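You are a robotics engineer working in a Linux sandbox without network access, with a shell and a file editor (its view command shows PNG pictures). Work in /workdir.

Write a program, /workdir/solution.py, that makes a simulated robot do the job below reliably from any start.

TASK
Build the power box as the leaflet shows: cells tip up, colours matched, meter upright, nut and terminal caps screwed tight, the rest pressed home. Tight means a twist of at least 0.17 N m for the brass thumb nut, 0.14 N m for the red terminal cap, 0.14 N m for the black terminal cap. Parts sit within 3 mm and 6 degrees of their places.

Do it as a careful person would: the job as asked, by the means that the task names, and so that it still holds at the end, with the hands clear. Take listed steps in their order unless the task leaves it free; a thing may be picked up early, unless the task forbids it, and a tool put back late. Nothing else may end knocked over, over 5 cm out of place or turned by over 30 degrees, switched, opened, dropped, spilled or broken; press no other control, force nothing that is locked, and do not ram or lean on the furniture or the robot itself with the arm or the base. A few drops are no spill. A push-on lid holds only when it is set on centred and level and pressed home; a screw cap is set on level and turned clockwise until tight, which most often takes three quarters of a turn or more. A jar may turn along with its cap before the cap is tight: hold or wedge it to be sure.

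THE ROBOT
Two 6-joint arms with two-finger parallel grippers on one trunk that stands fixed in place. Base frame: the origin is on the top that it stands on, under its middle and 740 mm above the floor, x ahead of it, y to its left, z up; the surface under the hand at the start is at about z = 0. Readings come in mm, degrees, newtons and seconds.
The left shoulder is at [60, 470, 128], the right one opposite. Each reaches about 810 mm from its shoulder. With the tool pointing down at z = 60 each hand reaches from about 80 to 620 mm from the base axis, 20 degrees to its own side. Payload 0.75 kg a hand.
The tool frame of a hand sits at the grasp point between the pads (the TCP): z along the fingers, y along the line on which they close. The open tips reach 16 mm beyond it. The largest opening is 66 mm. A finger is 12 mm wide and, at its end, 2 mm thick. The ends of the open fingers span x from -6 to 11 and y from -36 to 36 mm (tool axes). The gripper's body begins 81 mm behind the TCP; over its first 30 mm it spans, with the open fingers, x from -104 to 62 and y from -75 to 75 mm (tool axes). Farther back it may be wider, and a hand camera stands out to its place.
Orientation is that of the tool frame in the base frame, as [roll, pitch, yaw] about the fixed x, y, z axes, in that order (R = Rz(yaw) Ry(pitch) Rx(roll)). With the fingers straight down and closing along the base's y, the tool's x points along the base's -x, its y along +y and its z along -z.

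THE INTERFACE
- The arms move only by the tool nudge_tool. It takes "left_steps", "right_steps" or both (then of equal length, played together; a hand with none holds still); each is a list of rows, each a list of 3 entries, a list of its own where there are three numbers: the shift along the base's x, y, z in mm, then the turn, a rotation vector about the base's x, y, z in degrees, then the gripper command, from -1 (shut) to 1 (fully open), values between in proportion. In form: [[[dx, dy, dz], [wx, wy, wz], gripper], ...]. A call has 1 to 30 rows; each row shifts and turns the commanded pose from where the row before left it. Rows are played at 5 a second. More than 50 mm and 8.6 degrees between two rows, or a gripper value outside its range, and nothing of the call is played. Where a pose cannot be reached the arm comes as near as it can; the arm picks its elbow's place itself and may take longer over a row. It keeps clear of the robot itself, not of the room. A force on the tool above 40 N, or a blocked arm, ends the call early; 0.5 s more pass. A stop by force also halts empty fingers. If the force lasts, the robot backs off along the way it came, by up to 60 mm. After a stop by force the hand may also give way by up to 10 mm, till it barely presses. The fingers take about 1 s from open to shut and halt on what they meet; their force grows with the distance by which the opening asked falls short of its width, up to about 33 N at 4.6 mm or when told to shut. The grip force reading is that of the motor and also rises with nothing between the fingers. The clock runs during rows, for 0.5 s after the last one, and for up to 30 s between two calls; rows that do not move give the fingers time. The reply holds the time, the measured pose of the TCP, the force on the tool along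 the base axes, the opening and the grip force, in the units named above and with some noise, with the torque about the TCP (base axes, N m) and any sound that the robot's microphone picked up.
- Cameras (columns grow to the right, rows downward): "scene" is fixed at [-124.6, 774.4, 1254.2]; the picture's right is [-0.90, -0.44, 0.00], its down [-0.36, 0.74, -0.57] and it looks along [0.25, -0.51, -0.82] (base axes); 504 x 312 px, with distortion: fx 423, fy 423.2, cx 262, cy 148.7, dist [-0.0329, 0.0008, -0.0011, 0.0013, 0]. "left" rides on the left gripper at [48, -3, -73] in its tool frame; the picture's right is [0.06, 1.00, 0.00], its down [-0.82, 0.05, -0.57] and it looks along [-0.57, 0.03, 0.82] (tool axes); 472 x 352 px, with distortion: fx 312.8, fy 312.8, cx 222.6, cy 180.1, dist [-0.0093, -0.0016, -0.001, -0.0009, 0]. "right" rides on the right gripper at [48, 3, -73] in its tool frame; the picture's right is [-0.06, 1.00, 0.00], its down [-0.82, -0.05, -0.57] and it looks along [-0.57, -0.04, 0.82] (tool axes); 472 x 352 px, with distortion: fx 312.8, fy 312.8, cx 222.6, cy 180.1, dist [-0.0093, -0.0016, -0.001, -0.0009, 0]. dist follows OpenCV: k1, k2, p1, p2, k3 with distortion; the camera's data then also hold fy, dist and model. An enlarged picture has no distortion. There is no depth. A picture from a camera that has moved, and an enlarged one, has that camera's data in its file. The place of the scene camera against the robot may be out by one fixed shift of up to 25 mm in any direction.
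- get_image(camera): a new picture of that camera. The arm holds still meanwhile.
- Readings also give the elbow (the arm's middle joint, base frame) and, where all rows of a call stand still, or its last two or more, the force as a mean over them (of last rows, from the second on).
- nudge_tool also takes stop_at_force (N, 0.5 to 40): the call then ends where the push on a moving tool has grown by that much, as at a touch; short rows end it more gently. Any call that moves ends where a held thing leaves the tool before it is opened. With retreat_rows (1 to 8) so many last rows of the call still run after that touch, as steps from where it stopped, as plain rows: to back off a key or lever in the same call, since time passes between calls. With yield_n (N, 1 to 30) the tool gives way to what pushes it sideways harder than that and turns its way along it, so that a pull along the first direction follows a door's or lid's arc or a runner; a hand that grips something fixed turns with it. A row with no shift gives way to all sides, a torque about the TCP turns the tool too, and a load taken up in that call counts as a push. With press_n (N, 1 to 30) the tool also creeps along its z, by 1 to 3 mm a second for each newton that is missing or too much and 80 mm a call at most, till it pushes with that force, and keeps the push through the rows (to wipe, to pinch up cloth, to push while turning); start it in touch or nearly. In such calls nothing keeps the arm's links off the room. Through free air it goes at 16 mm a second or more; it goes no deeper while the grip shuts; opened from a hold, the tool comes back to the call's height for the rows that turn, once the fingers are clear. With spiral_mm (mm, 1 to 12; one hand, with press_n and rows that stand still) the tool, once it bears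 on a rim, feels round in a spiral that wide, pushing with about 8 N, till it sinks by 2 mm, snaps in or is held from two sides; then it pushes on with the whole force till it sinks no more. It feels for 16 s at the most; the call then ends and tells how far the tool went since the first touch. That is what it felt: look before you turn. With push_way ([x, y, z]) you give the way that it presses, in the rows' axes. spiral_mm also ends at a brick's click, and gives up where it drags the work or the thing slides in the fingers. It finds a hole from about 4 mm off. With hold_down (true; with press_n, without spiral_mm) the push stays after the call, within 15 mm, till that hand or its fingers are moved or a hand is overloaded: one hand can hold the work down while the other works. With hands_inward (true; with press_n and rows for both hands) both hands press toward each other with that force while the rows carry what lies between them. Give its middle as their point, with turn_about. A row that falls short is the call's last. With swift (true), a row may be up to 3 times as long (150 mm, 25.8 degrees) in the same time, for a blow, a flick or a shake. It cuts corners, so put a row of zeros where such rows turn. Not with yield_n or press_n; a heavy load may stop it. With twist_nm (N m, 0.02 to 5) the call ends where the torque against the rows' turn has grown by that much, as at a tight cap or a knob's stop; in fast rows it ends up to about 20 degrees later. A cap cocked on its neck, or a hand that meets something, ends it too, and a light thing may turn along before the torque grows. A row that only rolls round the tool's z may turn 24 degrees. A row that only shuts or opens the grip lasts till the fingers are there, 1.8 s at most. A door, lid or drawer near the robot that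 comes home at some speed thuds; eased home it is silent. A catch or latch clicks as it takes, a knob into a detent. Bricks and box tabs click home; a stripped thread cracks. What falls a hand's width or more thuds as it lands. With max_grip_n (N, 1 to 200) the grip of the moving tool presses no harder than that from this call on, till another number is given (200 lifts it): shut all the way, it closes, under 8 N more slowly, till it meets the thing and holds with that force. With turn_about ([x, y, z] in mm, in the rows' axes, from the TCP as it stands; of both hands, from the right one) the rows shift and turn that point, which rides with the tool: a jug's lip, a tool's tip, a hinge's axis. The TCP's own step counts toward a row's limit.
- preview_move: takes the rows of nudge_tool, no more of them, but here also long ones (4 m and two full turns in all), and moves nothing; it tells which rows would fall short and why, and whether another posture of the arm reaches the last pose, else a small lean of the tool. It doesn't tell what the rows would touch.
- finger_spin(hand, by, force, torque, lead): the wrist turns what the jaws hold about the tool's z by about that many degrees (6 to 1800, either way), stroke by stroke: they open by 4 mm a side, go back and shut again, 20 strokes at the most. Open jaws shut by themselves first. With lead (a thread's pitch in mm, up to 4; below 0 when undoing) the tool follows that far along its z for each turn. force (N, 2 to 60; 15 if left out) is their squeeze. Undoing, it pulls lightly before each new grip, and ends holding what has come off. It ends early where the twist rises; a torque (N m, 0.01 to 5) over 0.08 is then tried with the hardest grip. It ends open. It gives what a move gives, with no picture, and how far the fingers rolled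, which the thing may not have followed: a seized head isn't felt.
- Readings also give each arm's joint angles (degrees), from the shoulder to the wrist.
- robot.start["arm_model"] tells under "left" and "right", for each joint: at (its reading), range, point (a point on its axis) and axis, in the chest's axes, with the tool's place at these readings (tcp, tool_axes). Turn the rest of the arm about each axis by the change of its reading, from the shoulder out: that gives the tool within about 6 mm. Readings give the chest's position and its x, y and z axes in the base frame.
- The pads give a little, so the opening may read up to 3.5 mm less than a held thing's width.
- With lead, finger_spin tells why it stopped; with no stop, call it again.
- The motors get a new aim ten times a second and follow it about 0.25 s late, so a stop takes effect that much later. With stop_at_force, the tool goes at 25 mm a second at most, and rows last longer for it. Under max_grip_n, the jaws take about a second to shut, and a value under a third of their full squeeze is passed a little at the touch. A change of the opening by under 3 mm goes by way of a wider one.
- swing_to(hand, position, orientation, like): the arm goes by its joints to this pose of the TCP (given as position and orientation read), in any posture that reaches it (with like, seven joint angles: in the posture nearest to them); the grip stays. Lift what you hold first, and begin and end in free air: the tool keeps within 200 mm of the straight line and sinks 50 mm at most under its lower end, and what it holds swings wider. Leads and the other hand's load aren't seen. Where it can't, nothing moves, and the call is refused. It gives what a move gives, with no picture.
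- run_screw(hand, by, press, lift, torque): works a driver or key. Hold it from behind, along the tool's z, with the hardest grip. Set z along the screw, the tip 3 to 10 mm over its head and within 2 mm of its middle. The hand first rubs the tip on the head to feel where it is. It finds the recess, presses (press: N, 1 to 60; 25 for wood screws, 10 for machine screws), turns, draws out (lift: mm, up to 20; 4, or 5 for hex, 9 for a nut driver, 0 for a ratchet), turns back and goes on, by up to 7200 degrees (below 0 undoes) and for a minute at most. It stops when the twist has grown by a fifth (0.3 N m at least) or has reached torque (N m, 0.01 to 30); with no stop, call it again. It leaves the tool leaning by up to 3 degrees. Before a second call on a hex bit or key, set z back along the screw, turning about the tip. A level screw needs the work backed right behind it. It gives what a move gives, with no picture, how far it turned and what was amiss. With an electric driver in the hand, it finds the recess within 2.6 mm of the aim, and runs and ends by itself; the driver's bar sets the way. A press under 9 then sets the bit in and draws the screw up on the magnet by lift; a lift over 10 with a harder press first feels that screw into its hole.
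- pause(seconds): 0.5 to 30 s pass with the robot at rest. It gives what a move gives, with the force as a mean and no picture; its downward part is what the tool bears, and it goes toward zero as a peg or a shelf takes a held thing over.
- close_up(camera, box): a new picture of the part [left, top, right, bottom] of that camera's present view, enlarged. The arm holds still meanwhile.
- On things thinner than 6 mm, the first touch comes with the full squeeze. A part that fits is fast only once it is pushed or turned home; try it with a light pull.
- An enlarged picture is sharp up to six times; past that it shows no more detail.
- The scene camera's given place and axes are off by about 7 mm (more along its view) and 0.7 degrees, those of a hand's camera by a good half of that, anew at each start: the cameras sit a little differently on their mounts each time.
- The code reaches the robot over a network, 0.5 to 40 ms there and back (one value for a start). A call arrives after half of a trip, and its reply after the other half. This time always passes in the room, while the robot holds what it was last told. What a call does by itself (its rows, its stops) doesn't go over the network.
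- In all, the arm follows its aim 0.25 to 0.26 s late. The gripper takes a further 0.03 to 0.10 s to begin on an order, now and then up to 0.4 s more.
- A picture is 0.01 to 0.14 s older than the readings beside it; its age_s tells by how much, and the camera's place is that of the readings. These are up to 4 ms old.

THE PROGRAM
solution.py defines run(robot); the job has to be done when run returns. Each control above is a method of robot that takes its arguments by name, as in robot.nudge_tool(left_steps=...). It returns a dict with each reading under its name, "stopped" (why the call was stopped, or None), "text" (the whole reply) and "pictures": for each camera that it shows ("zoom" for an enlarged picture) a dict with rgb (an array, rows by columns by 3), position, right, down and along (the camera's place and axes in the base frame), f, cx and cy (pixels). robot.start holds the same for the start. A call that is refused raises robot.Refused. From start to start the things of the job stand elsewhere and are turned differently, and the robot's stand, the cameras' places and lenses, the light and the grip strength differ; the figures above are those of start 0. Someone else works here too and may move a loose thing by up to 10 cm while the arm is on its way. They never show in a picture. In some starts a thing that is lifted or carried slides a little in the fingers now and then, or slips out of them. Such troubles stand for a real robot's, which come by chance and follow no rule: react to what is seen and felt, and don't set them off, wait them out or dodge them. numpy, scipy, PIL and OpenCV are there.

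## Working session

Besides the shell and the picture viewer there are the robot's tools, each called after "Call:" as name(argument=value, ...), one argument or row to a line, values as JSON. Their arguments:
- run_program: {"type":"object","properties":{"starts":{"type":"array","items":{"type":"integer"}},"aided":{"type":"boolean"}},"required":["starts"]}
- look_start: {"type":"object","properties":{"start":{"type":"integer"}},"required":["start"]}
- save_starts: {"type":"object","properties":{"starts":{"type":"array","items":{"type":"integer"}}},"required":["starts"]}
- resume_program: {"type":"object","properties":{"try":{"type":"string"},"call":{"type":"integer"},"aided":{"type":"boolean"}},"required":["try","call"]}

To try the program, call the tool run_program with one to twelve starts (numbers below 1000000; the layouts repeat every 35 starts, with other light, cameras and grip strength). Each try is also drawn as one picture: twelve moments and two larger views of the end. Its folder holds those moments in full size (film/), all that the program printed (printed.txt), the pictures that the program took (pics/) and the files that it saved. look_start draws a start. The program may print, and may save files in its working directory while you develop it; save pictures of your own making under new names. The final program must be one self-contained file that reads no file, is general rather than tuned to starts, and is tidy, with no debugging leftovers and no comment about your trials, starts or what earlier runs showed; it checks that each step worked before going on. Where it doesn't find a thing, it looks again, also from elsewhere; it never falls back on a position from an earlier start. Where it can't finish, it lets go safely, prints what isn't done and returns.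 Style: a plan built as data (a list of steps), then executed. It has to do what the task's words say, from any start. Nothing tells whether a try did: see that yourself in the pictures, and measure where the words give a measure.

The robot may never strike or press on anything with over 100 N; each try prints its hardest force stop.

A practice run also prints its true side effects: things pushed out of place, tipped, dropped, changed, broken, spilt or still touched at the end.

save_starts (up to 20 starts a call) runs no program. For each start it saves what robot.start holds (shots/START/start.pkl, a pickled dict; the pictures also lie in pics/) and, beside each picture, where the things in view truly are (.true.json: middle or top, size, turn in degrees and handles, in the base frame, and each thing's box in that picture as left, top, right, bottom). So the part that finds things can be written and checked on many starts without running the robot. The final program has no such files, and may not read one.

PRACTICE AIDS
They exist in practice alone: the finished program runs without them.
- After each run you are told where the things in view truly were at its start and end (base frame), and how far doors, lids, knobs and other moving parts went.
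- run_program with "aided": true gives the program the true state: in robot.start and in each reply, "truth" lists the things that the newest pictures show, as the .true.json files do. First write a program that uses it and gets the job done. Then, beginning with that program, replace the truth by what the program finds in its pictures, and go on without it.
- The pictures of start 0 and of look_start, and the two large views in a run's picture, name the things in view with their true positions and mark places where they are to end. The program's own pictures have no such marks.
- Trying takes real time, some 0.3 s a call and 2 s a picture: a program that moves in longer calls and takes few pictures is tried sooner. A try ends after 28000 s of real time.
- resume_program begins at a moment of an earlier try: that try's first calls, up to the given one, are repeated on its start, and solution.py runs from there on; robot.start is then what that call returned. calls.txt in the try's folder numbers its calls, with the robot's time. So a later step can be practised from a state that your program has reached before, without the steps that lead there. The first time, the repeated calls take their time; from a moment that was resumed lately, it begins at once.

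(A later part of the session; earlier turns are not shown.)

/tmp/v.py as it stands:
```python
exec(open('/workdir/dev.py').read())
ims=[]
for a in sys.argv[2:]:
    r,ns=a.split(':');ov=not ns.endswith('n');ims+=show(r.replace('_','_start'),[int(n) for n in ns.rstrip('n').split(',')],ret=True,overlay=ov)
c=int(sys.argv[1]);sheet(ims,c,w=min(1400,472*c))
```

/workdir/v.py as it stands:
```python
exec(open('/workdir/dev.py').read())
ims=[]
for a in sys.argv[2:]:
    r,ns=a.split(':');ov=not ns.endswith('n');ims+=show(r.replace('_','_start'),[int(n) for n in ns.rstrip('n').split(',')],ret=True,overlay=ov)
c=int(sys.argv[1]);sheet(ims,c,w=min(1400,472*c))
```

Call:
run_program(
  starts=[188,198,201,180,203,177,204,189,208,197,178,223],
  aided=true,
)

```text
start 188: the program ran to its end; ended at 1299 s after 1120 calls; force stops 0; side effects: none; picture: runs/033_start188/film.png
truly, at the start (base frame, mm): power box base middle [404.0, -24.0, 53.0], turned -104.0 degrees; battery cell middle [352.0, 306.0, 38.0], turned -57.0 degrees; battery cell middle [45.0, 193.0, 33.0], turned -126.0 degrees; battery cell middle [245.0, 136.0, 33.0], turned 143.0 degrees; battery cell middle [107.0, 93.0, 33.0], turned 111.0 degrees; battery cell middle [299.0, 399.0, 33.0], turned -110.0 degrees; battery cell middle [250.0, 15.0, 33.0], turned 100.0 degrees; contact plate middle [258.0, -163.0, 14.0], turned -94.0 degrees; brass thumb nut middle [249.0, -283.0, 8.0], turned -98.0 degrees; red fuse middle [344.0, 197.0, 10.0], turned 21.0 degrees; blue fuse middle [489.0, 334.0, 17.0], turned 125.0 degrees; yellow fuse middle [325.0, 289.0, 24.0], turned -110.0 degrees; relay middle [146.0, 20.0, 18.0], turned -123.0 degrees; relay middle [126.0, -67.0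, 18.0], turned 74.0 degrees; finned charger middle [227.0, 391.0, 8.0], turned -8.0 degrees; power box hood middle [410.0, -272.0, 68.0], turned -86.0 degrees
truly, at the end (base frame, mm): power box base middle [381.0, -1.0, 53.0], turned -105.0 degrees; battery cell middle [362.0, 30.0, 52.0], turned -101.0 degrees; battery cell middle [368.0, 55.0, 52.0], turned 176.0 degrees; battery cell middle [375.0, 81.0, 52.0], turned 134.0 degrees; red fuse middle [354.0, 0.0, 39.0], turned -105.0 degrees; blue fuse middle [348.0, -20.0, 38.0], turned 75.0 degrees; yellow fuse middle [342.0, -40.0, 38.0], turned -105.0 degrees; finned charger middle [361.0, -78.0, 49.0], turned -105.0 degrees; power box hood middle [381.0, -1.0, 80.0], turned -104.0 degrees; volt meter middle [390.0, -80.0, 115.0], turned -105.0 degrees; charging outlet middle [336.0, -66.0, 115.0], turned -104.0 degrees; switch knob middle [372.0, -36.0, 125.0], turned -98.0 degrees; red terminal cap middle [370.0, 74.0, 129.0], turned 92.0 degrees; black terminal cap middle [428.0, 59.0, 129.0], turned 11.0 degrees; charcoal cartridge middle [355.0, 475.0, 22.0], turned -90.0 degrees; funnel lid middle [450.0, 425.0, 14.0], turned -90.0 degrees

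start 198: the program ran to its end; ended at 1266 s after 1044 calls; force stops 0; side effects: none; picture: runs/033_start198/film.png
truly, at the start (base frame, mm): power box base middle [327.0, -23.0, 53.0], turned -173.0 degrees; battery cell middle [426.0, 207.0, 38.0], turned -50.0 degrees; battery cell middle [382.0, 406.0, 33.0], turned 20.0 degrees; battery cell middle [187.0, 288.0, 33.0], turned 19.0 degrees; battery cell middle [277.0, 286.0, 38.0], turned -162.0 degrees; battery cell middle [353.0, 196.0, 38.0], turned 162.0 degrees; battery cell middle [320.0, 381.0, 33.0], turned 65.0 degrees; contact plate middle [248.0, -233.0, 14.0], turned -104.0 degrees; brass thumb nut middle [410.0, -195.0, 8.0], turned 147.0 degrees; red fuse middle [97.0, 212.0, 17.0], turned 69.0 degrees; blue fuse middle [415.0, 120.0, 17.0], turned -105.0 degrees; yellow fuse middle [168.0, 193.0, 17.0], turned 18.0 degrees; relay middle [479.0, -53.0, 18.0], turned 90.0 degrees; relay middle [289.0, 87.0, 18.0], turned -150.0 degrees; finned charger middle [104.0, 282.0, 8.0], turned -16.0 degrees; power box hood middle [535.0, -333.0, 68.0], turned -102.0 degrees
truly, at the end (base frame, mm): power box base middle [292.0, -20.0, 53.0], turned -173.0 degrees; battery cell middle [365.0, 17.0, 52.0], turned -45.0 degrees; battery cell middle [313.0, 10.0, 52.0], turned -91.0 degrees; battery cell middle [321.0, -43.0, 52.0], turned 177.0 degrees; battery cell middle [340.0, 13.0, 52.0], turned -5.0 degrees; red fuse middle [283.0, 6.0, 38.0], turned 7.0 degrees; blue fuse middle [262.0, 4.0, 38.0], turned 8.0 degrees; relay middle [252.0, -51.0, 41.0], turned 98.0 degrees; finned charger middle [213.0, -29.0, 50.0], turned 8.0 degrees; power box hood middle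 [292.0, -20.0, 80.0], turned -173.0 degrees; volt meter middle [222.0, -57.0, 115.0], turned -173.0 degrees; charging outlet middle [215.0, -1.0, 115.0], turned 7.0 degrees; switch knob middle [257.0, -24.0, 125.0], turned -127.0 degrees; red terminal cap middle [358.0, 19.0, 129.0], turned 144.0 degrees; black terminal cap middle [366.0, -41.0, 129.0], turned -89.0 degrees; charcoal cartridge middle [355.0, 475.0, 22.0], turned -90.0 degrees

start 201: the program ran to its end; ended at 1532 s after 1249 calls; force stops 2, the hardest at 40 N; side effects: none; picture: runs/033_start201/film.png
truly, at the start (base frame, mm): power box base middle [342.0, -34.0, 53.0], turned -158.0 degrees; battery cell middle [553.0, 268.0, 33.0], turned -56.0 degrees; battery cell middle [130.0, 365.0, 33.0], turned -2.0 degrees; battery cell middle [473.0, 273.0, 9.0], turned -90.0 degrees; battery cell middle [383.0, 103.0, 33.0], turned 118.0 degrees; battery cell middle [104.0, -53.0, 33.0], turned 141.0 degrees; battery cell middle [180.0, 21.0, 33.0], turned -33.0 degrees; contact plate middle [284.0, -251.0, 14.0], turned -114.0 degrees; brass thumb nut middle [204.0, -193.0, 8.0], turned 17.0 degrees; red fuse middle [146.0, 114.0, 17.0], turned 52.0 degrees; blue fuse middle [134.0, 257.0, 17.0], turned 174.0 degrees; yellow fuse middle [129.0, 65.0, 17.0], turned -63.0 degrees; relay middle [322.0, 389.0, 18.0], turned 172.0 degrees; relay middle [485.0, 151.0, 13.0], turned -75.0 degrees; finned charger middle [211.0, 209.0, 8.0], turned 145.0 degrees; power box hood middle [423.0, -263.0, 68.0], turned -85.0 degrees
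truly, at the end (base frame, mm): power box base middle [243.0, -15.0, 53.0], turned -171.0 degrees; battery cell middle [315.0, 23.0, 52.0], turned -75.0 degrees; battery cell middle [263.0, 16.0, 52.0], turned 169.0 degrees; battery cell middle [289.0, 19.0, 52.0], turned 86.0 degrees; red fuse middle [233.0, 10.0, 38.0], turned 9.0 degrees; blue fuse middle [212.0, 7.0, 38.0], turned 9.0 degrees; yellow fuse middle [191.0, 5.0, 38.0], turned -172.0 degrees; relay middle [203.0, -48.0, 40.0], turned -81.0 degrees; finned charger middle [164.0, -26.0, 50.0], turned -171.0 degrees; power box hood middle [243.0, -15.0, 80.0], turned -172.0 degrees; volt meter middle [174.0, -54.0, 115.0], turned -171.0 degrees; charging outlet middle [165.0, 2.0, 115.0], turned -171.0 degrees; switch knob middle [207.0, -20.0, 125.0], turned -81.0 degrees; red terminal cap middle [308.0, 25.0, 129.0], turned 107.0 degrees; black terminal cap middle [316.0, -35.0, 129.0], turned -50.0 degrees; charcoal cartridge middle [355.0, 475.0, 22.0], turned -90.0 degrees

start 180: the program ran to its end; ended at 1249 s after 1135 calls; force stops 0; side effects: none; picture: runs/033_start180/film.png
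truly, at the start (base frame, mm): power box base middle [273.0, -79.0, 53.0], turned -85.0 degrees; battery cell middle [119.0, 307.0, 33.0], turned 34.0 degrees; battery cell middle [238.0, 318.0, 9.0], turned 179.0 degrees; battery cell middle [51.0, 203.0, 33.0], turned 30.0 degrees; battery cell middle [382.0, 234.0, 38.0], turned 72.0 degrees; battery cell middle [167.0, 200.0, 33.0], turned -73.0 degrees; battery cell middle [129.0, 251.0, 33.0], turned -65.0 degrees; contact plate middle [246.0, -285.0, 14.0], turned -93.0 degrees; brass thumb nut middle [231.0, -449.0, 8.0], turned -16.0 degrees; red fuse middle [397.0, 56.0, 17.0], turned 64.0 degrees; blue fuse middle [369.0, -18.0, 17.0], turned -1.0 degrees; yellow fuse middle [145.0, -83.0, 17.0], turned -63.0 degrees; relay middle [124.0, 16.0, 18.0], turned 122.0 degrees; relay middle [416.0, 8.0, 18.0], turned -174.0 degrees; finned charger middle [325.0, 334.0, 8.0], turned 115.0 degrees; power box hood middle [371.0, -326.0, 68.0], turned -82.0 degrees
truly, at the end (base frame, mm): power box base middle [269.0, -85.0, 53.0], turned -85.0 degrees; battery cell middle [290.0, -6.0, 52.0], turned 48.0 degrees; battery cell middle [295.0, -58.0, 52.0], turned 39.0 degrees; battery cell middle [236.0, -10.0, 52.0], turned -104.0 degrees; contact plate middle [265.0, -35.0, 89.0], turned -84.0 degrees; yellow fuse middle [247.0, -135.0, 38.0], turned -85.0 degrees; finned charger middle [276.0, -165.0, 49.0], turned 94.0 degrees; power box hood middle [269.0, -85.0, 80.0], turned -86.0 degrees; volt meter middle [303.0, -157.0, 115.0], turned -85.0 degrees; charging outlet middle [247.0, -161.0, 115.0], turned -85.0 degrees; switch knob middle [272.0, -121.0, 125.0], turned 129.0 degrees; red terminal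 cap middle [234.0, -18.0, 129.0], turned 104.0 degrees; black terminal cap middle [294.0, -13.0, 129.0], turned 11.0 degrees; charcoal cartridge middle [305.0, 425.0, 22.0], turned -90.0 degrees; thumb nut middle [405.0, 455.0, 8.0], turned -90.0 degrees; funnel lid middle [400.0, 375.0, 14.0], turned -90.0 degrees

start 203: the program ran to its end; ended at 1117 s after 1013 calls; force stops 0; side effects: none; picture: runs/033_start203/film.png
truly, at the start (base frame, mm): power box base middle [295.0, 40.0, 53.0], turned -90.0 degrees; battery cell middle [388.0, 56.0, 33.0], turned 52.0 degrees; battery cell middle [47.0, 92.0, 33.0], turned -167.0 degrees; battery cell middle [310.0, 459.0, 33.0], turned -59.0 degrees; battery cell middle [374.0, 181.0, 33.0], turned 23.0 degrees; battery cell middle [119.0, 2.0, 33.0], turned -127.0 degrees; contact plate middle [253.0, -128.0, 14.0], turned -93.0 degrees; brass thumb nut middle [18.0, -137.0, 8.0], turned -48.0 degrees; red fuse middle [385.0, 395.0, 22.0], turned 57.0 degrees; blue fuse middle [389.0, 134.0, 17.0], turned 167.0 degrees; relay middle [403.0, 2.0, 18.0], turned 17.0 degrees; relay middle [153.0, 342.0, 18.0], turned -161.0 degrees; finned charger middle [178.0, 256.0, 11.0], turned 1.0 degrees; power box hood middle [417.0, -299.0, 68.0], turned 106.0 degrees; volt meter middle [129.0, -228.0, 13.0], turned 40.0 degrees; charging outlet middle [231.0, -342.0, 13.0], turned -31.0 degrees
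truly, at the end (base frame, mm): power box base middle [294.0, 41.0, 53.0], turned -90.0 degrees; battery cell middle [321.0, 118.0, 52.0], turned 46.0 degrees; battery cell middle [268.0, 66.0, 52.0], turned 1.0 degrees; battery cell middle [267.0, 118.0, 52.0], turned -167.0 degrees; contact plate middle [295.0, 92.0, 89.0], turned -89.0 degrees; red fuse middle [268.0, 35.0, 38.0], turned -89.0 degrees; blue fuse middle [267.0, 14.0, 38.0], turned -89.0 degrees; relay middle [321.0, -3.0, 40.0], turned 0.0 degrees; power box hood middle [294.0, 41.0, 80.0], turned -90.0 degrees; volt meter middle [322.0, -33.0, 115.0], turned -90.0 degrees; charging outlet middle [266.0, -33.0, 115.0], turned -90.0 degrees; switch knob middle [294.0, 5.0, 125.0], turned 84.0 degrees; red terminal cap middle [265.0, 111.0, 129.0], turned 6.0 degrees; black terminal cap middle [325.0, 111.0, 129.0], turned 20.0 degrees; funnel lid middle [400.0, 475.0, 14.0], turned -90.0 degrees; charcoal cartridge middle [305.0, 525.0, 22.0], turned -90.0 degrees

start 177: the program ran to its end; ended at 1045 s after 808 calls; force stops 0; side effects: none; picture: runs/033_start177/film.png
truly, at the start (base frame, mm): power box base middle [342.0, -2.0, 53.0], turned -90.0 degrees; battery cell middle [234.0, 148.0, 33.0], turned 113.0 degrees; battery cell middle [450.0, 56.0, 33.0], turned -102.0 degrees; battery cell middle [230.0, -91.0, 33.0], turned 64.0 degrees; battery cell middle [232.0, 277.0, 33.0], turned -75.0 degrees; battery cell middle [246.0, 46.0, 33.0], turned 166.0 degrees; battery cell middle [247.0, 96.0, 33.0], turned 65.0 degrees; contact plate middle [260.0, -195.0, 14.0], turned -90.0 degrees; brass thumb nut middle [116.0, -40.0, 8.0], turned 170.0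 degrees; red fuse middle [375.0, 129.0, 5.0], turned 95.0 degrees; blue fuse middle [484.0, 13.0, 17.0], turned -4.0 degrees; yellow fuse middle [249.0, -24.0, 17.0], turned -13.0 degrees; relay middle [182.0, -93.0, 18.0], turned -40.0 degrees; relay middle [145.0, 94.0, 18.0], turned -165.0 degrees; finned charger middle [407.0, 223.0, 33.0], turned -120.0 degrees; power box hood middle [370.0, -237.0, 68.0], turned -85.0 degrees
truly, at the end (base frame, mm): power box base middle [342.0, -2.0, 53.0], turned -90.0 degrees; battery cell middle [368.0, 76.0, 52.0], turned 115.0 degrees; battery cell middle [314.0, 49.0, 52.0], turned -91.0 degrees; battery cell middle [315.0, 23.0, 52.0], turned 84.0 degrees; battery cell middle [314.0, 74.0, 52.0], turned 121.0 degrees; contact plate middle [341.0, 48.0, 89.0], turned -89.0 degrees; brass thumb nut middle [341.0, 49.0, 100.0], turned 137.0 degrees; red fuse middle [314.0, -9.0, 38.0], turned -89.0 degrees; blue fuse middle [139.0, -165.0, 5.0], turned -147.0 degrees; yellow fuse middle [249.0, -24.0, 17.0], turned -13.0 degrees; relay middle [182.0, -93.0, 18.0], turned -40.0 degrees; relay middle [145.0, 94.0, 18.0], turned -165.0 degrees; finned charger middle [389.0, 208.0, 21.0], turned -55.0 degrees; power box hood middle [427.0, -235.0, 68.0], turned -85.0 degrees; volt meter middle [232.0, -336.0, 13.0], turned 4.0 degrees; charging outlet middle [128.0, -280.0, 13.0], turned -140.0 degrees
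gave up blue fuse the blue fuse is not where it was seen

start 204: the program ran to its end; ended at 1127 s after 965 calls; force stops 0; side effects: none; picture: runs/033_start204/film.png
truly, at the start (base frame, mm): power box base middle [217.0, -83.0, 53.0], turned -23.0 degrees; battery cell middle [243.0, 306.0, 33.0], turned 146.0 degrees; battery cell middle [201.0, 49.0, 33.0], turned 146.0 degrees; battery cell middle [468.0, 90.0, 33.0], turned -25.0 degrees; battery cell middle [387.0, 228.0, 38.0], turned -146.0 degrees; battery cell middle [305.0, 303.0, 33.0], turned 141.0 degrees; battery cell middle [398.0, -37.0, 33.0], turned 47.0 degrees; contact plate middle [261.0, -241.0, 14.0], turned -78.0 degrees; brass thumb nut middle [295.0, -406.0, 8.0], turned 73.0 degrees; red fuse middle [112.0, 49.0, 17.0], turned 60.0 degrees; blue fuse middle [485.0, 202.0, 17.0], turned -58.0 degrees; yellow fuse middle [226.0, 266.0, 6.0], turned 131.0 degrees; relay middle [444.0, -84.0, 18.0], turned -115.0 degrees; relay middle [509.0, 288.0, 18.0], turned -74.0 degrees; finned charger middle [417.0, 75.0, 31.0], turned 6.0 degrees; power box hood middle [444.0, -384.0, 68.0], turned 13.0 degrees
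truly, at the end (base frame, mm): power box base middle [217.0, -84.0, 53.0], turned -23.0 degrees; battery cell middle [184.0, -99.0, 52.0], turned -145.0 degrees; blue fuse middle [232.0, -119.0, 38.0], turned 158.0 degrees; power box hood middle [217.0, -84.0, 80.0], turned -23.0 degrees; volt meter middle [296.0, -86.0, 115.0], turned -22.0 degrees; charging outlet middle [275.0, -138.0, 115.0], turned -22.0 degrees; switch knob middle [250.0, -98.0, 125.0], turned -97.0 degrees; red terminal cap middle [141.0, -84.0, 129.0], turned 131.0 degrees; black terminal cap middle [164.0, -29.0, 129.0], turned -62.0 degrees; charcoal cartridge middle [355.0, 425.0, 22.0], turned -90.0 degrees; sand cartridge middle [355.0, 515.0, 22.0], turned -90.0 degrees; thumb nut middle [455.0, 455.0, 8.0], turned -90.0 degrees; gravel cartridge middle [260.0, 425.0, 22.0], turned -90.0 degrees; funnel lid middle [450.0, 375.0, 14.0], turned -90.0 degrees; thumb nut middle [455.0, 520.0, 8.0], turned -90.0 degrees; steel cup middle [260.0, 515.0, 26.0], turned -90.0 degrees

start 189: the program ran to its end; ended at 1317 s after 1057 calls; force stops 0; side effects: none; picture: runs/033_start189/film.png
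truly, at the start (base frame, mm): power box base middle [347.0, -127.0, 53.0], turned -178.0 degrees; battery cell middle [288.0, -1.0, 33.0], turned -111.0 degrees; battery cell middle [506.0, 237.0, 33.0], turned 38.0 degrees; battery cell middle [419.0, 45.0, 33.0], turned -165.0 degrees; battery cell middle [301.0, 196.0, 38.0], turned -95.0 degrees; battery cell middle [145.0, 188.0, 33.0], turned 53.0 degrees; battery cell middle [126.0, 258.0, 33.0], turned -82.0 degrees; contact plate middle [216.0, -249.0, 14.0], turned -89.0 degrees; brass thumb nut middle [93.0, -123.0, 8.0], turned 116.0 degrees; red fuse middle [211.0, 102.0, 22.0], turned 171.0 degrees; blue fuse middle [149.0, 363.0, 17.0], turned -106.0 degrees; yellow fuse middle [80.0, 17.0, 17.0], turned -107.0 degrees; relay middle [163.0, 30.0, 18.0], turned 8.0 degrees; relay middle [314.0, 346.0, 18.0], turned -156.0 degrees; finned charger middle [70.0, 189.0, 8.0], turned -39.0 degrees; power box hood middle [385.0, -310.0, 68.0], turned -90.0 degrees
truly, at the end (base frame, mm): power box base middle [347.0, -127.0, 53.0], turned -178.0 degrees; battery cell middle [425.0, -152.0, 52.0], turned -70.0 degrees; battery cell middle [399.0, -153.0, 52.0], turned -62.0 degrees; contact plate middle [397.0, -126.0, 89.0], turned -178.0 degrees; finned charger middle [267.0, -129.0, 49.0], turned 2.0 degrees; power box hood middle [347.0, -127.0, 80.0], turned -178.0 degrees; volt meter middle [274.0, -158.0, 115.0], turned -177.0 degrees; charging outlet middle [272.0, -102.0, 115.0], turned 2.0 degrees; switch knob middle [311.0, -129.0, 125.0], turned 11.0 degrees; red terminal cap middle [416.0, -95.0, 129.0], turned 10.0 degrees; black terminal cap middle [418.0, -155.0, 129.0], turned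 125.0 degrees; charcoal cartridge middle [305.0, 425.0, 22.0], turned -90.0 degrees; thumb nut middle [405.0, 455.0, 8.0], turned -90.0 degrees; funnel lid middle [400.0, 375.0, 14.0], turned -90.0 degrees; sand cartridge middle [305.0, 515.0, 22.0], turned -90.0 degrees; thumb nut middle [405.0, 520.0, 8.0], turned -90.0 degrees

start 208: the program ran to its end; ended at 1176 s after 1047 calls; force stops 0; side effects: none; picture: runs/033_start208/film.png
truly, at the start (base frame, mm): power box base middle [325.0, 9.0, 53.0], turned -92.0 degrees; battery cell middle [322.0, 370.0, 33.0], turned 4.0 degrees; battery cell middle [176.0, 134.0, 33.0], turned 155.0 degrees; battery cell middle [164.0, -84.0, 33.0], turned -159.0 degrees; battery cell middle [136.0, 267.0, 33.0], turned -46.0 degrees; battery cell middle [523.0, 288.0, 33.0], turned 160.0 degrees; battery cell middle [231.0, 72.0, 33.0], turned -18.0 degrees; contact plate middle [290.0, -242.0, 14.0], turned -89.0 degrees; brass thumb nut middle [315.0, -355.0, 8.0], turned -173.0 degrees; red fuse middle [472.0, 244.0, 17.0], turned -11.0 degrees; blue fuse middle [182.0, 253.0, 17.0], turned 157.0 degrees; yellow fuse middle [476.0, 355.0, 17.0], turned -158.0 degrees; relay middle [111.0, -79.0, 18.0], turned -25.0 degrees; relay middle [362.0, -141.0, 18.0], turned -134.0 degrees; finned charger middle [448.0, 87.0, 8.0], turned -34.0 degrees; power box hood middle [521.0, -323.0, 68.0], turned -67.0 degrees
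truly, at the end (base frame, mm): power box base middle [324.0, 9.0, 53.0], turned -92.0 degrees; battery cell middle [353.0, 85.0, 52.0], turned -28.0 degrees; battery cell middle [298.0, 34.0, 52.0], turned -138.0 degrees; battery cell middle [299.0, 60.0, 52.0], turned 155.0 degrees; battery cell middle [299.0, 86.0, 52.0], turned -61.0 degrees; contact plate middle [325.0, 59.0, 89.0], turned -91.0 degrees; red fuse middle [298.0, 3.0, 38.0], turned 88.0 degrees; blue fuse middle [296.0, -18.0, 38.0], turned 89.0 degrees; yellow fuse middle [296.0, -39.0, 38.0], turned 88.0 degrees; relay middle [349.0, -36.0, 41.0], turned -92.0 degrees; finned charger middle [323.0, -71.0, 49.0], turned 88.0 degrees; power box hood middle [324.0, 9.0, 80.0], turned -91.0 degrees; volt meter middle [351.0, -66.0, 115.0], turned -91.0 degrees; charging outlet middle [295.0, -65.0, 115.0], turned 89.0 degrees; switch knob middle [324.0, -27.0, 125.0], turned 97.0 degrees; red terminal cap middle [296.0, 79.0, 129.0], turned -71.0 degrees

start 197: the program ran to its end; ended at 1307 s after 1079 calls; force stops 0; side effects: none; picture: runs/033_start197/film.png
truly, at the start (base frame, mm): power box base middle [382.0, -15.0, 53.0], turned -91.0 degrees; battery cell middle [531.0, 271.0, 33.0], turned 106.0 degrees; battery cell middle [572.0, 305.0, 33.0], turned 158.0 degrees; battery cell middle [450.0, 360.0, 33.0], turned -177.0 degrees; battery cell middle [470.0, 168.0, 33.0], turned 64.0 degrees; battery cell middle [89.0, 298.0, 33.0], turned 109.0 degrees; contact plate middle [276.0, -190.0, 14.0], turned -120.0 degrees; brass thumb nut middle [297.0, -439.0, 8.0], turned -7.0 degrees; blue fuse middle [335.0, 126.0, 17.0], turned -32.0 degrees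; yellow fuse middle [480.0, 75.0, 17.0], turned -58.0 degrees; relay middle [61.0, 115.0, 18.0], turned 54.0 degrees; relay middle [175.0, 221.0, 18.0], turned 16.0 degrees; finned charger middle [203.0, 82.0, 8.0], turned 21.0 degrees; power box hood middle [457.0, -345.0, 68.0], turned -12.0 degrees; volt meter middle [463.0, -162.0, 13.0], turned 100.0 degrees; charging outlet middle [187.0, -57.0, 13.0], turned 2.0 degrees
truly, at the end (base frame, mm): power box base middle [382.0, -15.0, 53.0], turned -91.0 degrees; battery cell middle [356.0, 62.0, 52.0], turned 60.0 degrees; battery cell middle [410.0, 62.0, 52.0], turned 126.0 degrees; battery cell middle [356.0, 37.0, 52.0], turned 70.0 degrees; blue fuse middle [355.0, -41.0, 38.0], turned -91.0 degrees; yellow fuse middle [355.0, -62.0, 38.0], turned -91.0 degrees; power box hood middle [382.0, -15.0, 80.0], turned -91.0 degrees; volt meter middle [409.0, -89.0, 115.0], turned -91.0 degrees; charging outlet middle [353.0, -88.0, 115.0], turned -91.0 degrees; switch knob middle [381.0, -51.0, 125.0], turned 169.0 degrees; red terminal cap middle [353.0, 56.0, 129.0], turned -71.0 degrees; black terminal cap middle [413.0, 55.0, 129.0], turned -173.0 degrees; charcoal cartridge middle [355.0, 475.0, 22.0], turned -90.0 degrees; funnel lid middle [450.0, 425.0, 14.0], turned -90.0 degrees; gravel cartridge middle [260.0, 475.0, 22.0], turned -90.0 degrees; thumb nut middle [455.0, 505.0, 8.0], turned -90.0 degrees

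start 178: the program ran to its end; ended at 1367 s after 1127 calls; force stops 0; side effects: none; picture: runs/033_start178/film.png
truly, at the start (base frame, mm): power box base middle [347.0, 4.0, 53.0], turned 87.0 degrees; battery cell middle [48.0, 105.0, 33.0], turned 110.0 degrees; battery cell middle [271.0, 265.0, 38.0], turned 32.0 degrees; battery cell middle [246.0, 30.0, 33.0], turned -178.0 degrees; battery cell middle [193.0, 133.0, 33.0], turned 162.0 degrees; battery cell middle [70.0, 173.0, 33.0], turned -2.0 degrees; battery cell middle [204.0, 323.0, 38.0], turned -28.0 degrees; contact plate middle [186.0, -151.0, 14.0], turned -104.0 degrees; brass thumb nut middle [189.0, -2.0, 8.0], turned 25.0 degrees; red fuse middle [289.0, 397.0, 17.0], turned -66.0 degrees; blue fuse middle [237.0, 95.0, 17.0], turned 77.0 degrees; yellow fuse middle [398.0, 238.0, 17.0], turned -6.0 degrees; relay middle [322.0, 232.0, 24.0], turned -33.0 degrees; relay middle [473.0, 346.0, 18.0], turned 62.0 degrees; finned charger middle [130.0, 91.0, 8.0], turned -3.0 degrees; power box hood middle [490.0, -237.0, 68.0], turned 173.0 degrees
truly, at the end (base frame, mm): power box base middle [345.0, 3.0, 53.0], turned 86.0 degrees; battery cell middle [317.0, -21.0, 52.0], turned 28.0 degrees; battery cell middle [313.0, -73.0, 52.0], turned -137.0 degrees; battery cell middle [368.0, -75.0, 52.0], turned -151.0 degrees; battery cell middle [316.0, -46.0, 52.0], turned 50.0 degrees; yellow fuse middle [375.0, 49.0, 38.0], turned -94.0 degrees; relay middle [322.0, 48.0, 40.0], turned -93.0 degrees; relay middle [320.0, 16.0, 41.0], turned 87.0 degrees; finned charger middle [350.0, 83.0, 49.0], turned -94.0 degrees; power box hood middle [345.0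, 3.0, 80.0], turned 87.0 degrees; volt meter middle [322.0, 78.0, 115.0], turned 87.0 degrees; charging outlet middle [377.0, 75.0, 115.0], turned 87.0 degrees; switch knob middle [347.0, 39.0, 125.0], turned -15.0 degrees; red terminal cap middle [371.0, -69.0, 129.0], turned 173.0 degrees; black terminal cap middle [311.0, -65.0, 129.0], turned -174.0 degrees; funnel lid middle [400.0, 475.0, 14.0], turned -90.0 degrees

start 223: the program ran to its end; ended at 1361 s after 1115 calls; force stops 0; side effects: none; picture: runs/033_start223/film.png
truly, at the start (base frame, mm): power box base middle [404.0, -24.0, 53.0], turned -104.0 degrees; battery cell middle [352.0, 306.0, 38.0], turned -57.0 degrees; battery cell middle [45.0, 193.0, 33.0], turned -126.0 degrees; battery cell middle [245.0, 136.0, 33.0], turned 143.0 degrees; battery cell middle [107.0, 93.0, 33.0], turned 111.0 degrees; battery cell middle [299.0, 399.0, 33.0], turned -110.0 degrees; battery cell middle [250.0, 15.0, 33.0], turned 100.0 degrees; contact plate middle [258.0, -163.0, 14.0], turned -94.0 degrees; brass thumb nut middle [249.0, -283.0, 8.0], turned -98.0 degrees; red fuse middle [344.0, 197.0, 10.0], turned 21.0 degrees; yellow fuse middle [325.0, 289.0, 24.0], turned -110.0 degrees; relay middle [146.0, 20.0, 18.0], turned -123.0 degrees; relay middle [126.0, -67.0, 18.0], turned 74.0 degrees; finned charger middle [227.0, 391.0, 8.0], turned -8.0 degrees; power box hood middle [410.0, -272.0, 68.0], turned -86.0 degrees; volt meter middle [163.0, -238.0, 13.0], turned -165.0 degrees
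truly, at the end (base frame, mm): power box base middle [373.0, 7.0, 53.0], turned -104.0 degrees; battery cell middle [418.0, 75.0, 52.0], turned 151.0 degrees; battery cell middle [405.0, 24.0, 52.0], turned 83.0 degrees; contact plate middle [386.0, 57.0, 89.0], turned -104.0 degrees; red fuse middle [346.0, 8.0, 38.0], turned -104.0 degrees; yellow fuse middle [335.0, -33.0, 38.0], turned 76.0 degrees; finned charger middle [353.0, -71.0, 49.0], turned -105.0 degrees; power box hood middle [373.0, 7.0, 80.0], turned -105.0 degrees; volt meter middle [381.0, -72.0, 115.0], turned -105.0 degrees; charging outlet middle [327.0, -58.0, 115.0], turned -105.0 degrees; switch knob middle [364.0, -28.0, 125.0], turned -81.0 degrees; red terminal cap middle [362.0, 82.0, 129.0], turned 99.0 degrees; black terminal cap middle [420.0, 67.0, 129.0], turned 2.0 degrees; charcoal cartridge middle [355.0, 475.0, 22.0], turned -90.0 degrees; funnel lid middle [450.0, 425.0, 14.0], turned -90.0 degrees; gravel cartridge middle [260.0, 475.0, 22.0], turned -90.0 degrees
```

```bash
cd /workdir; cp -r src bak/src_033; ./ends 033; ./st 033 | sed -E 's/\| [a-z]+@[0-9]+ t\|/|/g; s/\| [a-z]+@[0-9]+ t\|/|/g; s/\|+/|/g'; grep -h -E "NEAR|dragged" runs/033_*/log.txt | cut -c1-150
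```

```text
177:0 178:10 180:10 188:10 189:10 197:10 198:10 201:10 203:10 204:10 208:10 223:10 
033_start177: ?| cel@239 t| pla@343 Pt| nut@383 twwwwwww| redf@463 Pt| bluf@512 P[545:fingers missed the blue fu]P[575:fingers missed the blue fu]P[612:fingers missed the blue fu]P[639:blue fuse is not where it ]?P[671:blue fuse is not where it ]?P[706:blue fuse is not where it ]?P[745:blue fuse is not where it ]?P[779:blue fuse is not where it ]?P[808:blue fuse is not where it ]GAVEUP end@808
033_start178: ?| cel@319 t| nut@463 twwwwwww| rel@641 t| cha@713 Pt| hoo@770 tp| kno@811 [813:knob is not where it was s]?t(pop)p| met@897 t(pop)pp| redc@946 t(pop)wwwwwp| blac@1028 tww(pop)wwwpp end@1127
033_start180: ?| cel@217 [225:cell slipped out of the fi]?t| pla@363 Pt| nut@404 twwwwwww| rel@606 t| cha@659 Pt| hoo@723 tp| redc@836 ttw(pop)wwwwp| blac@923 tttttttttt(pop)wwwwwpp end@1135
033_start188: ?| cel@240 tp| pla@379 t| nut@405 twwwwwww| redf@493 P[533:fingers missed the red fus]t| bluf@571 tt| yelf@609 Pt| cha@714 Pt| hoo@765 tp| kno@809 ttt(pop)pp| out@880 tp| redc@935 tw(pop)wwwwp| blac@1018 t(pop)w(pop)w(pop)w(pop)ww(pop)pp end@1120
033_start189: ?| cel@108 Pt| cel@193 Pt| cel@276 tt| nut@402 [410:nut slipped out of the fin]?twwwwwww| rel@618 t| rel@646 Pt| cha@688 Pt| hoo@744 tp| redc@857 [859:red cap is not where it wa]?t(pop)wwwwwp| blac@955 t(pop)wwwwwpp end@1057
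033_start197: ?| cel@209 t| nut@333 ttwwwwwww| rel@558 [561:relay is not where it was ]?Pt| cha@653 Pt| hoo@712 Ptp| met@818 tp| redc@860 ttt(pop)wwwwwp| blac@965 t(pop)www(pop)wwpp end@1079
033_start198: ?| cel@242 t| cel@313 tt| nut@394 twwwwwww| rel@581 t| cha@634 P[664:fingers missed the charger]Pt| hoo@723 tp| out@787 tp| redc@859 (pop)twwwwwp| blac@944 t(pop)wwwwwpp end@1044
033_start201: ?| cel@299 t| cel@328 tp| nut@442 ttwwwwwww| rel@624 [627:relay is not where it was ]?Pt| rel@685 Pt| cha@736 Ptt[823:charger has turned in the ](F)[825:left arm was stopped: stop]P[841:charger is not where it wa]?PtpC[931:charger does not sit in it][940:base has been moved ](F)t| hoo@968 tp| redc@1079 t(pop)wwwwwp| blac@1156 t(pop)wwwwwpp end@1249
033_start203: ?| cel@293 t| nut@412 twwwwwww| rel@596 t| cha@659 Pt| hoo@713 tp| redc@830 ttww(pop)wwwp| blac@919 t(pop)wwwwwpp end@1013
033_start204: ?| cel@218 t| nut@362 twwwwwww| yelf@512 Pt| hoo@655 tp| met@741 t(pop)p| redc@774 t(pop)wwwwwp| blac@857 t(pop)wwwwwpp end@965
033_start208: ?| cel@261 t| nut@383 tttttwwwwwww| rel@620 t| cha@677 PPt| hoo@747 tp| redc@864 t(pop)wwwwwp| blac@943 t(pop)wwwwwpp end@1047
033_start223: ?| cel@248 t| nut@373 twwwwwww| redf@463 P[493:red fuse is not where it w]?t| yelf@584 P[609:yellow fuse is not where i]?t| cha@724 Pt| hoo@770 tp| kno@806 tt(pop)pp| redc@926 t(pop)wwwwwp| blac@1007 t(pop)www(pop)wwpp end@1115
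 164  157.7 NEAR [-25  25] 583.9 548.61 449.72 412.79
 175  178.1   dragged 24.8 (array([-22.12,  22.4 ,   0.07]), array([-0.45, -0.3 , -1.08]))
 126  122.8 NEAR [-35   0] 560.16 540.27 426.19 407.82
 137  142.5   dragged 24.8 (array([-35.16,   3.84,  -0.02]), array([ 0.56, -0.15,  1.6 ]))
 193  184.3 NEAR [-35  -5] 566.63 541.17 433.17 407.81
 205  207.9   dragged 24.9 (array([-35.21,  -8.51,   0.24]), array([-0.25,  0.37, -1.49]))
 123  118.2 NEAR [-25  25] 583.82 548.53 449.36 412.33
 135  139.4   dragged 24.7 (array([-29.7 ,  29.73,   0.06]), array([ 0.36,  0.13, -0.56]))
```

```bash
cd /workdir && Q=1 W=250 X='travel|sink |TRUTH' ./rng 033_177 512 672 | cut -c1-330
```

```text
512 ===== 9 blue fuse
512 route blue fuse 81 [('left', '[483.0 11.1 33.9 | -179.6 26.7 175.9]', '[100.0 -142.2 33.9 | 180.0 27.0 90.0]'), ('right', '[100.0 -143.3 34.1 | 180.0 4.0 -90.0]', '[316.8 -29.3 54.2 | 179.9 3.9 -89.1]')]
515 locate blue fuse view 232 0.72 1.0 known 0.73 best blue fuse 0.78 [ 1.65 0.55 -0.01 0.28 1.01 0.02] [486.9 11.4 -0.0 | 0.2 -1.3 175.8]
526 between view 233 0.56 1.0 [ 0.94 0.14 -0.13 0.14 2.09 0.81]
527 gripped 27.8 of 29
529 gauge view 234 0.81 [ 0.5 0.04 -0.08 0.06 -0.67 -0.62]
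533 put [102.9 -146.3 -0.4 | -0.4 0.4 90.5] [100.0 -145.0 0.0 | 0.0 0.0 90.0]
535 route blue fuse 37 [('right', '[102.9 -144.6 34.1 | 180.0 4.0 -90.0]', '[316.8 -29.3 54.2 | 179.9 3.9 -89.1]')]
538 locate blue fuse view 235 0.58 1.0 known 0.78 best blue fuse 0.64 [ 0.47 13.43 0.35 -1.67 3.85 2.13] [102.3 -133.4 0.4 | 3.9 1.6 92.2]
538 route blue fuse 34 [('right', '[104.5 -130.6 34.4 | 176.1 2.4 -88.1]', '[316.8 -29.3 54.2 | 179.9 3.9 -89.1]')]
540 locate blue fuse view 236 0.59 1.0 known 0.78 best blue fuse 0.65 [ 0.62 2.48 0.49 -0.17 4.31 1.54] [101.7 -131.0 1.0 | 8.2 1.5 93.8]
543 between view 237 0.38 0.99 [-2.76 -1.34 1.97 3.02 -3.16 -1.64]
544 gripped 0.0 of 29
545 TROUBLE the fingers missed the blue fuse 
552 STUDY blue fuse view 238 0.39 1.0 known 0.78 best blue fuse 0.73 [ 0.57 2.86 -13.22 2.05 121.91 124.1 ] [101.7 -145.4 6.2 | -101.8 88.9 -12.1]
552 route blue fuse 95 [('right', '[101.7 -112.1 15.9 | -178.7 -36.2 -91.1]', '[95.1 -153.5 33.3 | -180.0 54.0 -120.0]'), ('right', '[100.9 -143.5 34.1 | -180.0 4.0 -120.0]', '[316.8 -29.3 54.2 | 179.9 3.9 -89.1]')]
552 route blue fuse 95 [('right', '[101.7 -112.1 15.9 | -178.7 -36.2 -91.1]', '[95.1 -153.5 33.3 | -180.0 54.0 -120.0]'), ('right', '[100.9 -143.5 34.1 | -180.0 4.0 -120.0]', '[316.8 -29.3 54.2 | 179.9 3.9 -89.1]')]
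554 locate blue fuse view 241 0.74 1.0 known 0.78 best blue fuse 0.8 [ 1.06 -0.36 -2.07 1.22 0.9 0.47] [102.9 -145.7 3.7 | 8.8 -89.0 -98.6]
559 between view 242 0.71 1.0 [-0.12 0.37 0.19 2.52 0.71 0.54]
560 gripped 27.8 of 29
563 gauge view 243 0.85 [ 0.25 0. 0.17 0. -0.33 -0.5 ]
566 put [98.5 -146.6 -0.1 | 0.0 0.0 60.7] [100.0 -145.0 0.0 | 0.0 0.0 60.0]
568 route blue fuse 34 [('right', '[99.3 -145.1 34.1 | -180.0 4.0 -120.0]', '[316.8 -29.3 54.2 | 179.9 3.9 -89.1]')]
570 locate blue fuse view 244 0.57 1.0 known 0.8 best blue fuse 0.63 [6.79 9.4 0.12 1.04 1.9 1.88] [104.7 -136.9 0.1 | 2.2 0.0 61.9]
573 between view 245 0.44 1.0 [-0.01 -0.86 -1.51 2.8 3.21 3.75]
574 gripped 0.0 of 29
575 TROUBLE the fingers missed the blue fuse 
582 STUDY blue fuse view 246 0.17 1.0 known 0.8 best blue fuse 0.73 [ 0.58 5.09 -9.44 59.64 103.51 122.78] [97.7 -147.3 5.5 | -38.4 89.0 21.9]
582 route blue fuse 102 [('right', '[115.1 -116.5 17.3 | -179.3 -26.2 -120.0]', '[120.2 -180.7 35.6 | -180.0 63.0 -150.0]'), ('right', '[131.5 -174.1 34.1 | 180.0 4.0 -150.0]', '[316.8 -29.3 54.2 | 179.9 3.9 -89.1]')]
582 route blue fuse 74 [('right', '[116.7 -113.6 17.7 | 179.0 53.2 59.5]', '[317.0 -42.7 59.0 | -179.9 -35.9 90.9]')]
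582 route blue fuse 102 [('right', '[115.1 -116.5 17.3 | -179.3 -26.2 -120.0]', '[109.8 -150.7 35.6 | 180.0 63.0 -30.0]'), ('right', '[98.5 -144.1 34.1 | 180.0 4.0 -30.0]', '[316.8 -29.3 54.2 | 179.9 3.9 -89.1]')]
584 locate blue fuse view 249 0.79 1.0 known 0.8 best blue fuse 0.85 [ 0.74 -0.91 -1.37 0.84 -2.62 1.08] [98.7 -148.4 3.5 | 41.9 -86.3 -160.5]
595 between view 250 0.82 1.0 [ 0.2 0.84 -0.64 1.12 0.61 -0.05]
596 gripped 28.0 of 29
598 gauge view 251 0.83 [-0.33 -0. 0.21 -0.13 0.17 -0.5 ]
601 put [128.4 -174.9 0.5 | -0.8 -0.5 30.5] [130.0 -175.0 0.0 | 0.0 0.0 30.0]
603 route blue fuse 35 [('right', '[129.9 -174.0 34.1 | 180.0 4.0 -150.0]', '[316.8 -29.3 54.2 | 179.9 3.9 -89.1]')]
605 locate blue fuse view 252 0.59 1.0 known 0.85 best blue fuse 0.65 [9.61 5.77 0.65 0.88 2.08 4.44] [137.4 -168.9 0.7 | 1.9 1.3 34.5]
610 between view 253 0.47 1.0 [-0.68 -2.1 -0.82 3.99 1.72 3.2 ]
611 gripped 0.0 of 29
612 TROUBLE the fingers missed the blue fuse 
619 STUDY blue fuse view 254 0.26 1.0 known 0.85 best blue fuse 0.68 [ 3.81 5.13 -10.82 102.29 65.71 121.81] [127.4 -175.1 5.3 | -45.0 89.1 -11.8]
619 route blue fuse 103 [('right', '[156.9 -155.6 17.1 | -179.3 -26.4 -147.1]', '[120.2 -180.7 35.6 | -180.0 63.0 -150.0]'), ('right', '[131.5 -174.1 34.1 | 180.0 4.0 -150.0]', '[316.8 -29.3 54.2 | 179.9 3.9 -89.1]')]
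619 route blue fuse 91 [('right', '[154.7 -157.0 19.1 | 179.1 44.4 32.6]', '[130.0 -161.6 32.9 | -180.0 -45.0 -90.0]'), ('right', '[130.0 -173.3 34.1 | 180.0 4.0 -90.0]', '[316.8 -29.3 54.2 | 179.9 3.9 -89.1]')]
619 route blue fuse 102 [('right', '[156.9 -155.6 17.1 | -179.3 -26.4 -147.1]', '[109.8 -150.7 35.6 | 180.0 63.0 -30.0]'), ('right', '[98.5 -144.1 34.1 | 180.0 4.0 -30.0]', '[316.8 -29.3 54.2 | 179.9 3.9 -89.1]')]
619 route blue fuse 102 [('right', '[156.9 -155.6 17.1 | -179.3 -26.4 -147.1]', '[120.2 -180.7 35.6 | -180.0 63.0 -150.0]'), ('right', '[131.5 -174.1 34.1 | 180.0 4.0 -150.0]', '[316.8 -29.3 54.2 | 179.9 3.9 -89.1]')]
621 locate blue fuse view 257 0.78 1.0 known 0.85 best blue fuse 0.84 [-0.07 -1.27 -1.02 -0.25 -0.77 0.92] [127.4 -176.6 4.2 | 48.1 -88.3 166.1]
629 between view 258 0.8 1.0 [ 0.33 0.39 -0.49 0.07 0.79 0.04]
630 gripped 27.8 of 29
632 gauge view 259 0.87 [-0.33 -0.08 0.21 -0.06 -0. -0.13]
635 put [130.4 -177.2 0.3 | -0.6 -0.5 29.8] [130.0 -175.0 0.0 | 0.0 0.0 30.0]
637 route blue fuse 36 [('right', '[128.9 -178.0 34.1 | 180.0 4.0 30.0]', '[316.8 -29.3 54.2 | 179.9 3.9 -89.1]')]
639 locate blue fuse view 260 0.19 1.0 known 0.85 best blue fuse 0.25 [ 4.82 5.83 -0.06 0.09 -0.56 -0.77] [135.3 -171.3 -0.1 | -0.2 -0.5 29.2]
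639 TROUBLE the blue fuse is not where it was seen 
649 survey 1 ['tray 0.69 369,236', 'relay 0.73 185,-96', 'red cap 0.86 442,-69', 'yellow fuse 0.64 251,-27', 'wider nut 0.66 455,503', 'charger 0.60 408,220', 'knob 0.84 346,-436', 'outlet 0.81 127,-283', 'black cap 0.63 199,-235', 'hood 0.76 429,-23
655 STUDY blue fuse view 269 0.64 1.0 known 0.69 best blue fuse 0.64 [ 1.2 1.11 0.68 0.21 -0.1 -0.18] [128.5 -173.0 5.1 | -80.1 89.1 -50.9]
655 route blue fuse 108 [('right', '[159.5 -155.5 16.5 | -179.0 -26.8 -151.3]', '[120.2 -180.7 35.6 | -180.0 63.0 -150.0]'), ('right', '[131.5 -174.1 34.1 | 180.0 4.0 -150.0]', '[316.8 -29.3 54.2 | 179.9 3.9 -89.1]')]
655 route blue fuse 91 [('right', '[157.1 -156.8 18.6 | 178.7 44.8 28.3]', '[130.0 -161.6 32.9 | -180.0 -45.0 -90.0]'), ('right', '[130.0 -173.3 34.1 | 180.0 4.0 -90.0]', '[316.8 -29.3 54.2 | 179.9 3.9 -89.1]')]
655 route blue fuse 107 [('right', '[159.5 -155.5 16.5 | -179.0 -26.8 -151.3]', '[109.8 -150.7 35.6 | 180.0 63.0 -30.0]'), ('right', '[98.5 -144.1 34.1 | 180.0 4.0 -30.0]', '[316.8 -29.3 54.2 | 179.9 3.9 -89.1]')]
655 route blue fuse 107 [('right', '[159.5 -155.5 16.5 | -179.0 -26.8 -151.3]', '[120.2 -180.7 35.6 | -180.0 63.0 -150.0]'), ('right', '[131.5 -174.1 34.1 | 180.0 4.0 -150.0]', '[316.8 -29.3 54.2 | 179.9 3.9 -89.1]')]
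657 locate blue fuse view 272 0.79 1.0 known 0.69 best blue fuse 0.85 [-0.15 -1.29 -0.62 -0.43 -0.93 0.53] [128.4 -174.4 4.3 | -66.5 88.1 -36.8]
660 between view 273 0.81 1.0 [ 0.66 0.73 -0.43 0.46 0.36 -0.12]
661 gripped 27.8 of 29
663 gauge view 274 0.87 [-0.75 -0.04 0.12 0. 0.5 0.38]
666 put [129.8 -176.2 0.4 | -0.7 -0.3 30.3] [130.0 -175.0 0.0 | 0.0 0.0 30.0]
668 route blue fuse 40 [('right', '[128.5 -174.1 38.0 | 180.0 0.0 -60.0]', '[319.3 -31.0 58.1 | -179.9 -0.1 -179.1]')]
671 locate blue fuse view 275 0.2 0.94 known 0.85 best blue fuse 0.26 [-7.93 -2.82 -0.01 -1. 1.88 2.16] [121.3 -179.3 0.0 | 0.1 2.1 32.2]
671 TROUBLE the blue fuse is not where it was seen 
```

```bash
cd /workdir && ./py v.py 3 033_177:234,235,237,243,244,251 && W=170 X='TRUTH|route' ./rng 033_177 563 570; W=170 X='TRUTH|route' ./rng 033_177 598 604;  W=170 X='TRUTH|route' ./rng 033_177 529 536; grep calib runs/033_start177/log.txt | cut -c1-700
```

```text
563 gauge view 243 0.85 [ 0.25 0. 0.17 0. -0.33 -0.5 ]
564 > r{3} [ 94.32 -153.35 39.44] F [0.8 2.5 6. ] M [-0.17, 0.3, 0.01] w 27.8 32.8 
566 sink 9.32 left 2.87 bearing 10.19
566 put [98.5 -146.6 -0.1 | 0.0 0.0 60.7] [100.0 -145.0 0.0 | 0.0 0.0 60.0]
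567 > r{1} [ 94.32 -157.37 30.36] F [-0.5 -2.7 2.3] M [0.17, -0.23, -0.06] w 40.8 0.1 
568 > r{4} [ 80.59 -185.32 55.43] F [-2.2 7.5 -5.9] M [0.03, 0.0, 0.13] w 40.8 0.2 
568 travel right [ 83.57 -1.51 122.55 0.31 55.18 28.36] level 70 0 slack 6.78
569 > r{10} [ 96.39 -150.35 71.01] F [-1.1 -3.7 2.6] M [-0.33, -0.07, 0.02] w 40.8 0.0 
570 locate blue fuse view 244 0.57 1.0 known 0.8 best blue fuse 0.63 [6.79 9.4 0.12 1.04 1.9 1.88] [104.7 -136.9 0.1 | 2.2 0.0 61.9]
598 gauge view 251 0.83 [-0.33 -0. 0.21 -0.13 0.17 -0.5 ]
599 > r{3} [ 118.36 -183.24 40.96] F [ 0.3 -2.6 4.3] M [0.01, -0.24, -0.25] w 28.0 32.6 
601 sink 9.16 left 3.38 bearing 11.43
601 put [128.4 -174.9 0.5 | -0.8 -0.5 30.5] [130.0 -175.0 0.0 | 0.0 0.0 30.0]
602 > r{1} [ 117.1 -182.48 32.07] F [ 1. -2.8 3.6] M [0.05, -0.29, 0.06] w 41.0 0.1 
603 > r{4} [ 86.27 -200.66 50.78] F [ 1.3 1.5 -8.7] M [-0.06, 0.2, 0.22] w 41.0 0.0 
603 travel right [ 78.36 -4.8 126.43 -1.34 55.64 54.05] level 0 0 slack 5.21
604 > r{12} [ 125.83 -175.12 74.09] F [-0.8 1.1 -6.3] M [-0.33, -0.06, -0.02] w 41.0 0.0 
529 gauge view 234 0.81 [ 0.5 0.04 -0.08 0.06 -0.67 -0.62]
530 > l{3} [ 101.83 -140.35 39.62] F [ 0.7 -0.9 3.1] M [0.3, 0.11, 0.0] w 27.8 32.9 
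531 sink 10.77 left 2.35 bearing 1.23
532 > l{2} [ 102.5 -140.56 31.5 ] F [0.7 8.7 4.6] M [-0.22, 0.08, 0.01] w 27.8 32.7 
532 sink 2.35 left 2.65 bearing 2.69
533 > l{2} [ 102.56 -141.43 31.38] F [-0.2 -3.7 9.2] M [0.36, 0.0, -0.09] w 27.8 33.4 
533 sink 2.65 left 2.53 bearing 5.45
533 put [102.9 -146.3 -0.4 | -0.4 0.4 90.5] [100.0 -145.0 0.0 | 0.0 0.0 90.0]
534 > l{1} [ 102.43 -140.36 26.07] F [0.3 5.9 1.7] M [-0.3, 0.05, 0.02] w 40.8 0.1 
535 > l{4} [ 100.79 -121.47 62.2 ] F [ 0.8 -19.3 -4.6] M [-0.25, -0.07, -0.01] w 40.8 0.0 
535 travel left [ 0. -12. 95. -15. 90. 90.] level 0 0 slack 2.3
536 > l{17} [377.24 414.25 281.37] F [11.1 -0.6 4.4] M [0.12, -0.25, 0.09] w 40.8 0.1 
536 travel right [ 81.35 -1.56 122.61 2.98 54.85 -5.31] level 0 0 slack 8.66
  39   44.2 calib [3.18 1.22 2.26 1.49 2.19 0.73 1.06 0.77 1.34 1.53] [344.6 -4.0 0.0 | 0.0 0.0 -89.3]
```

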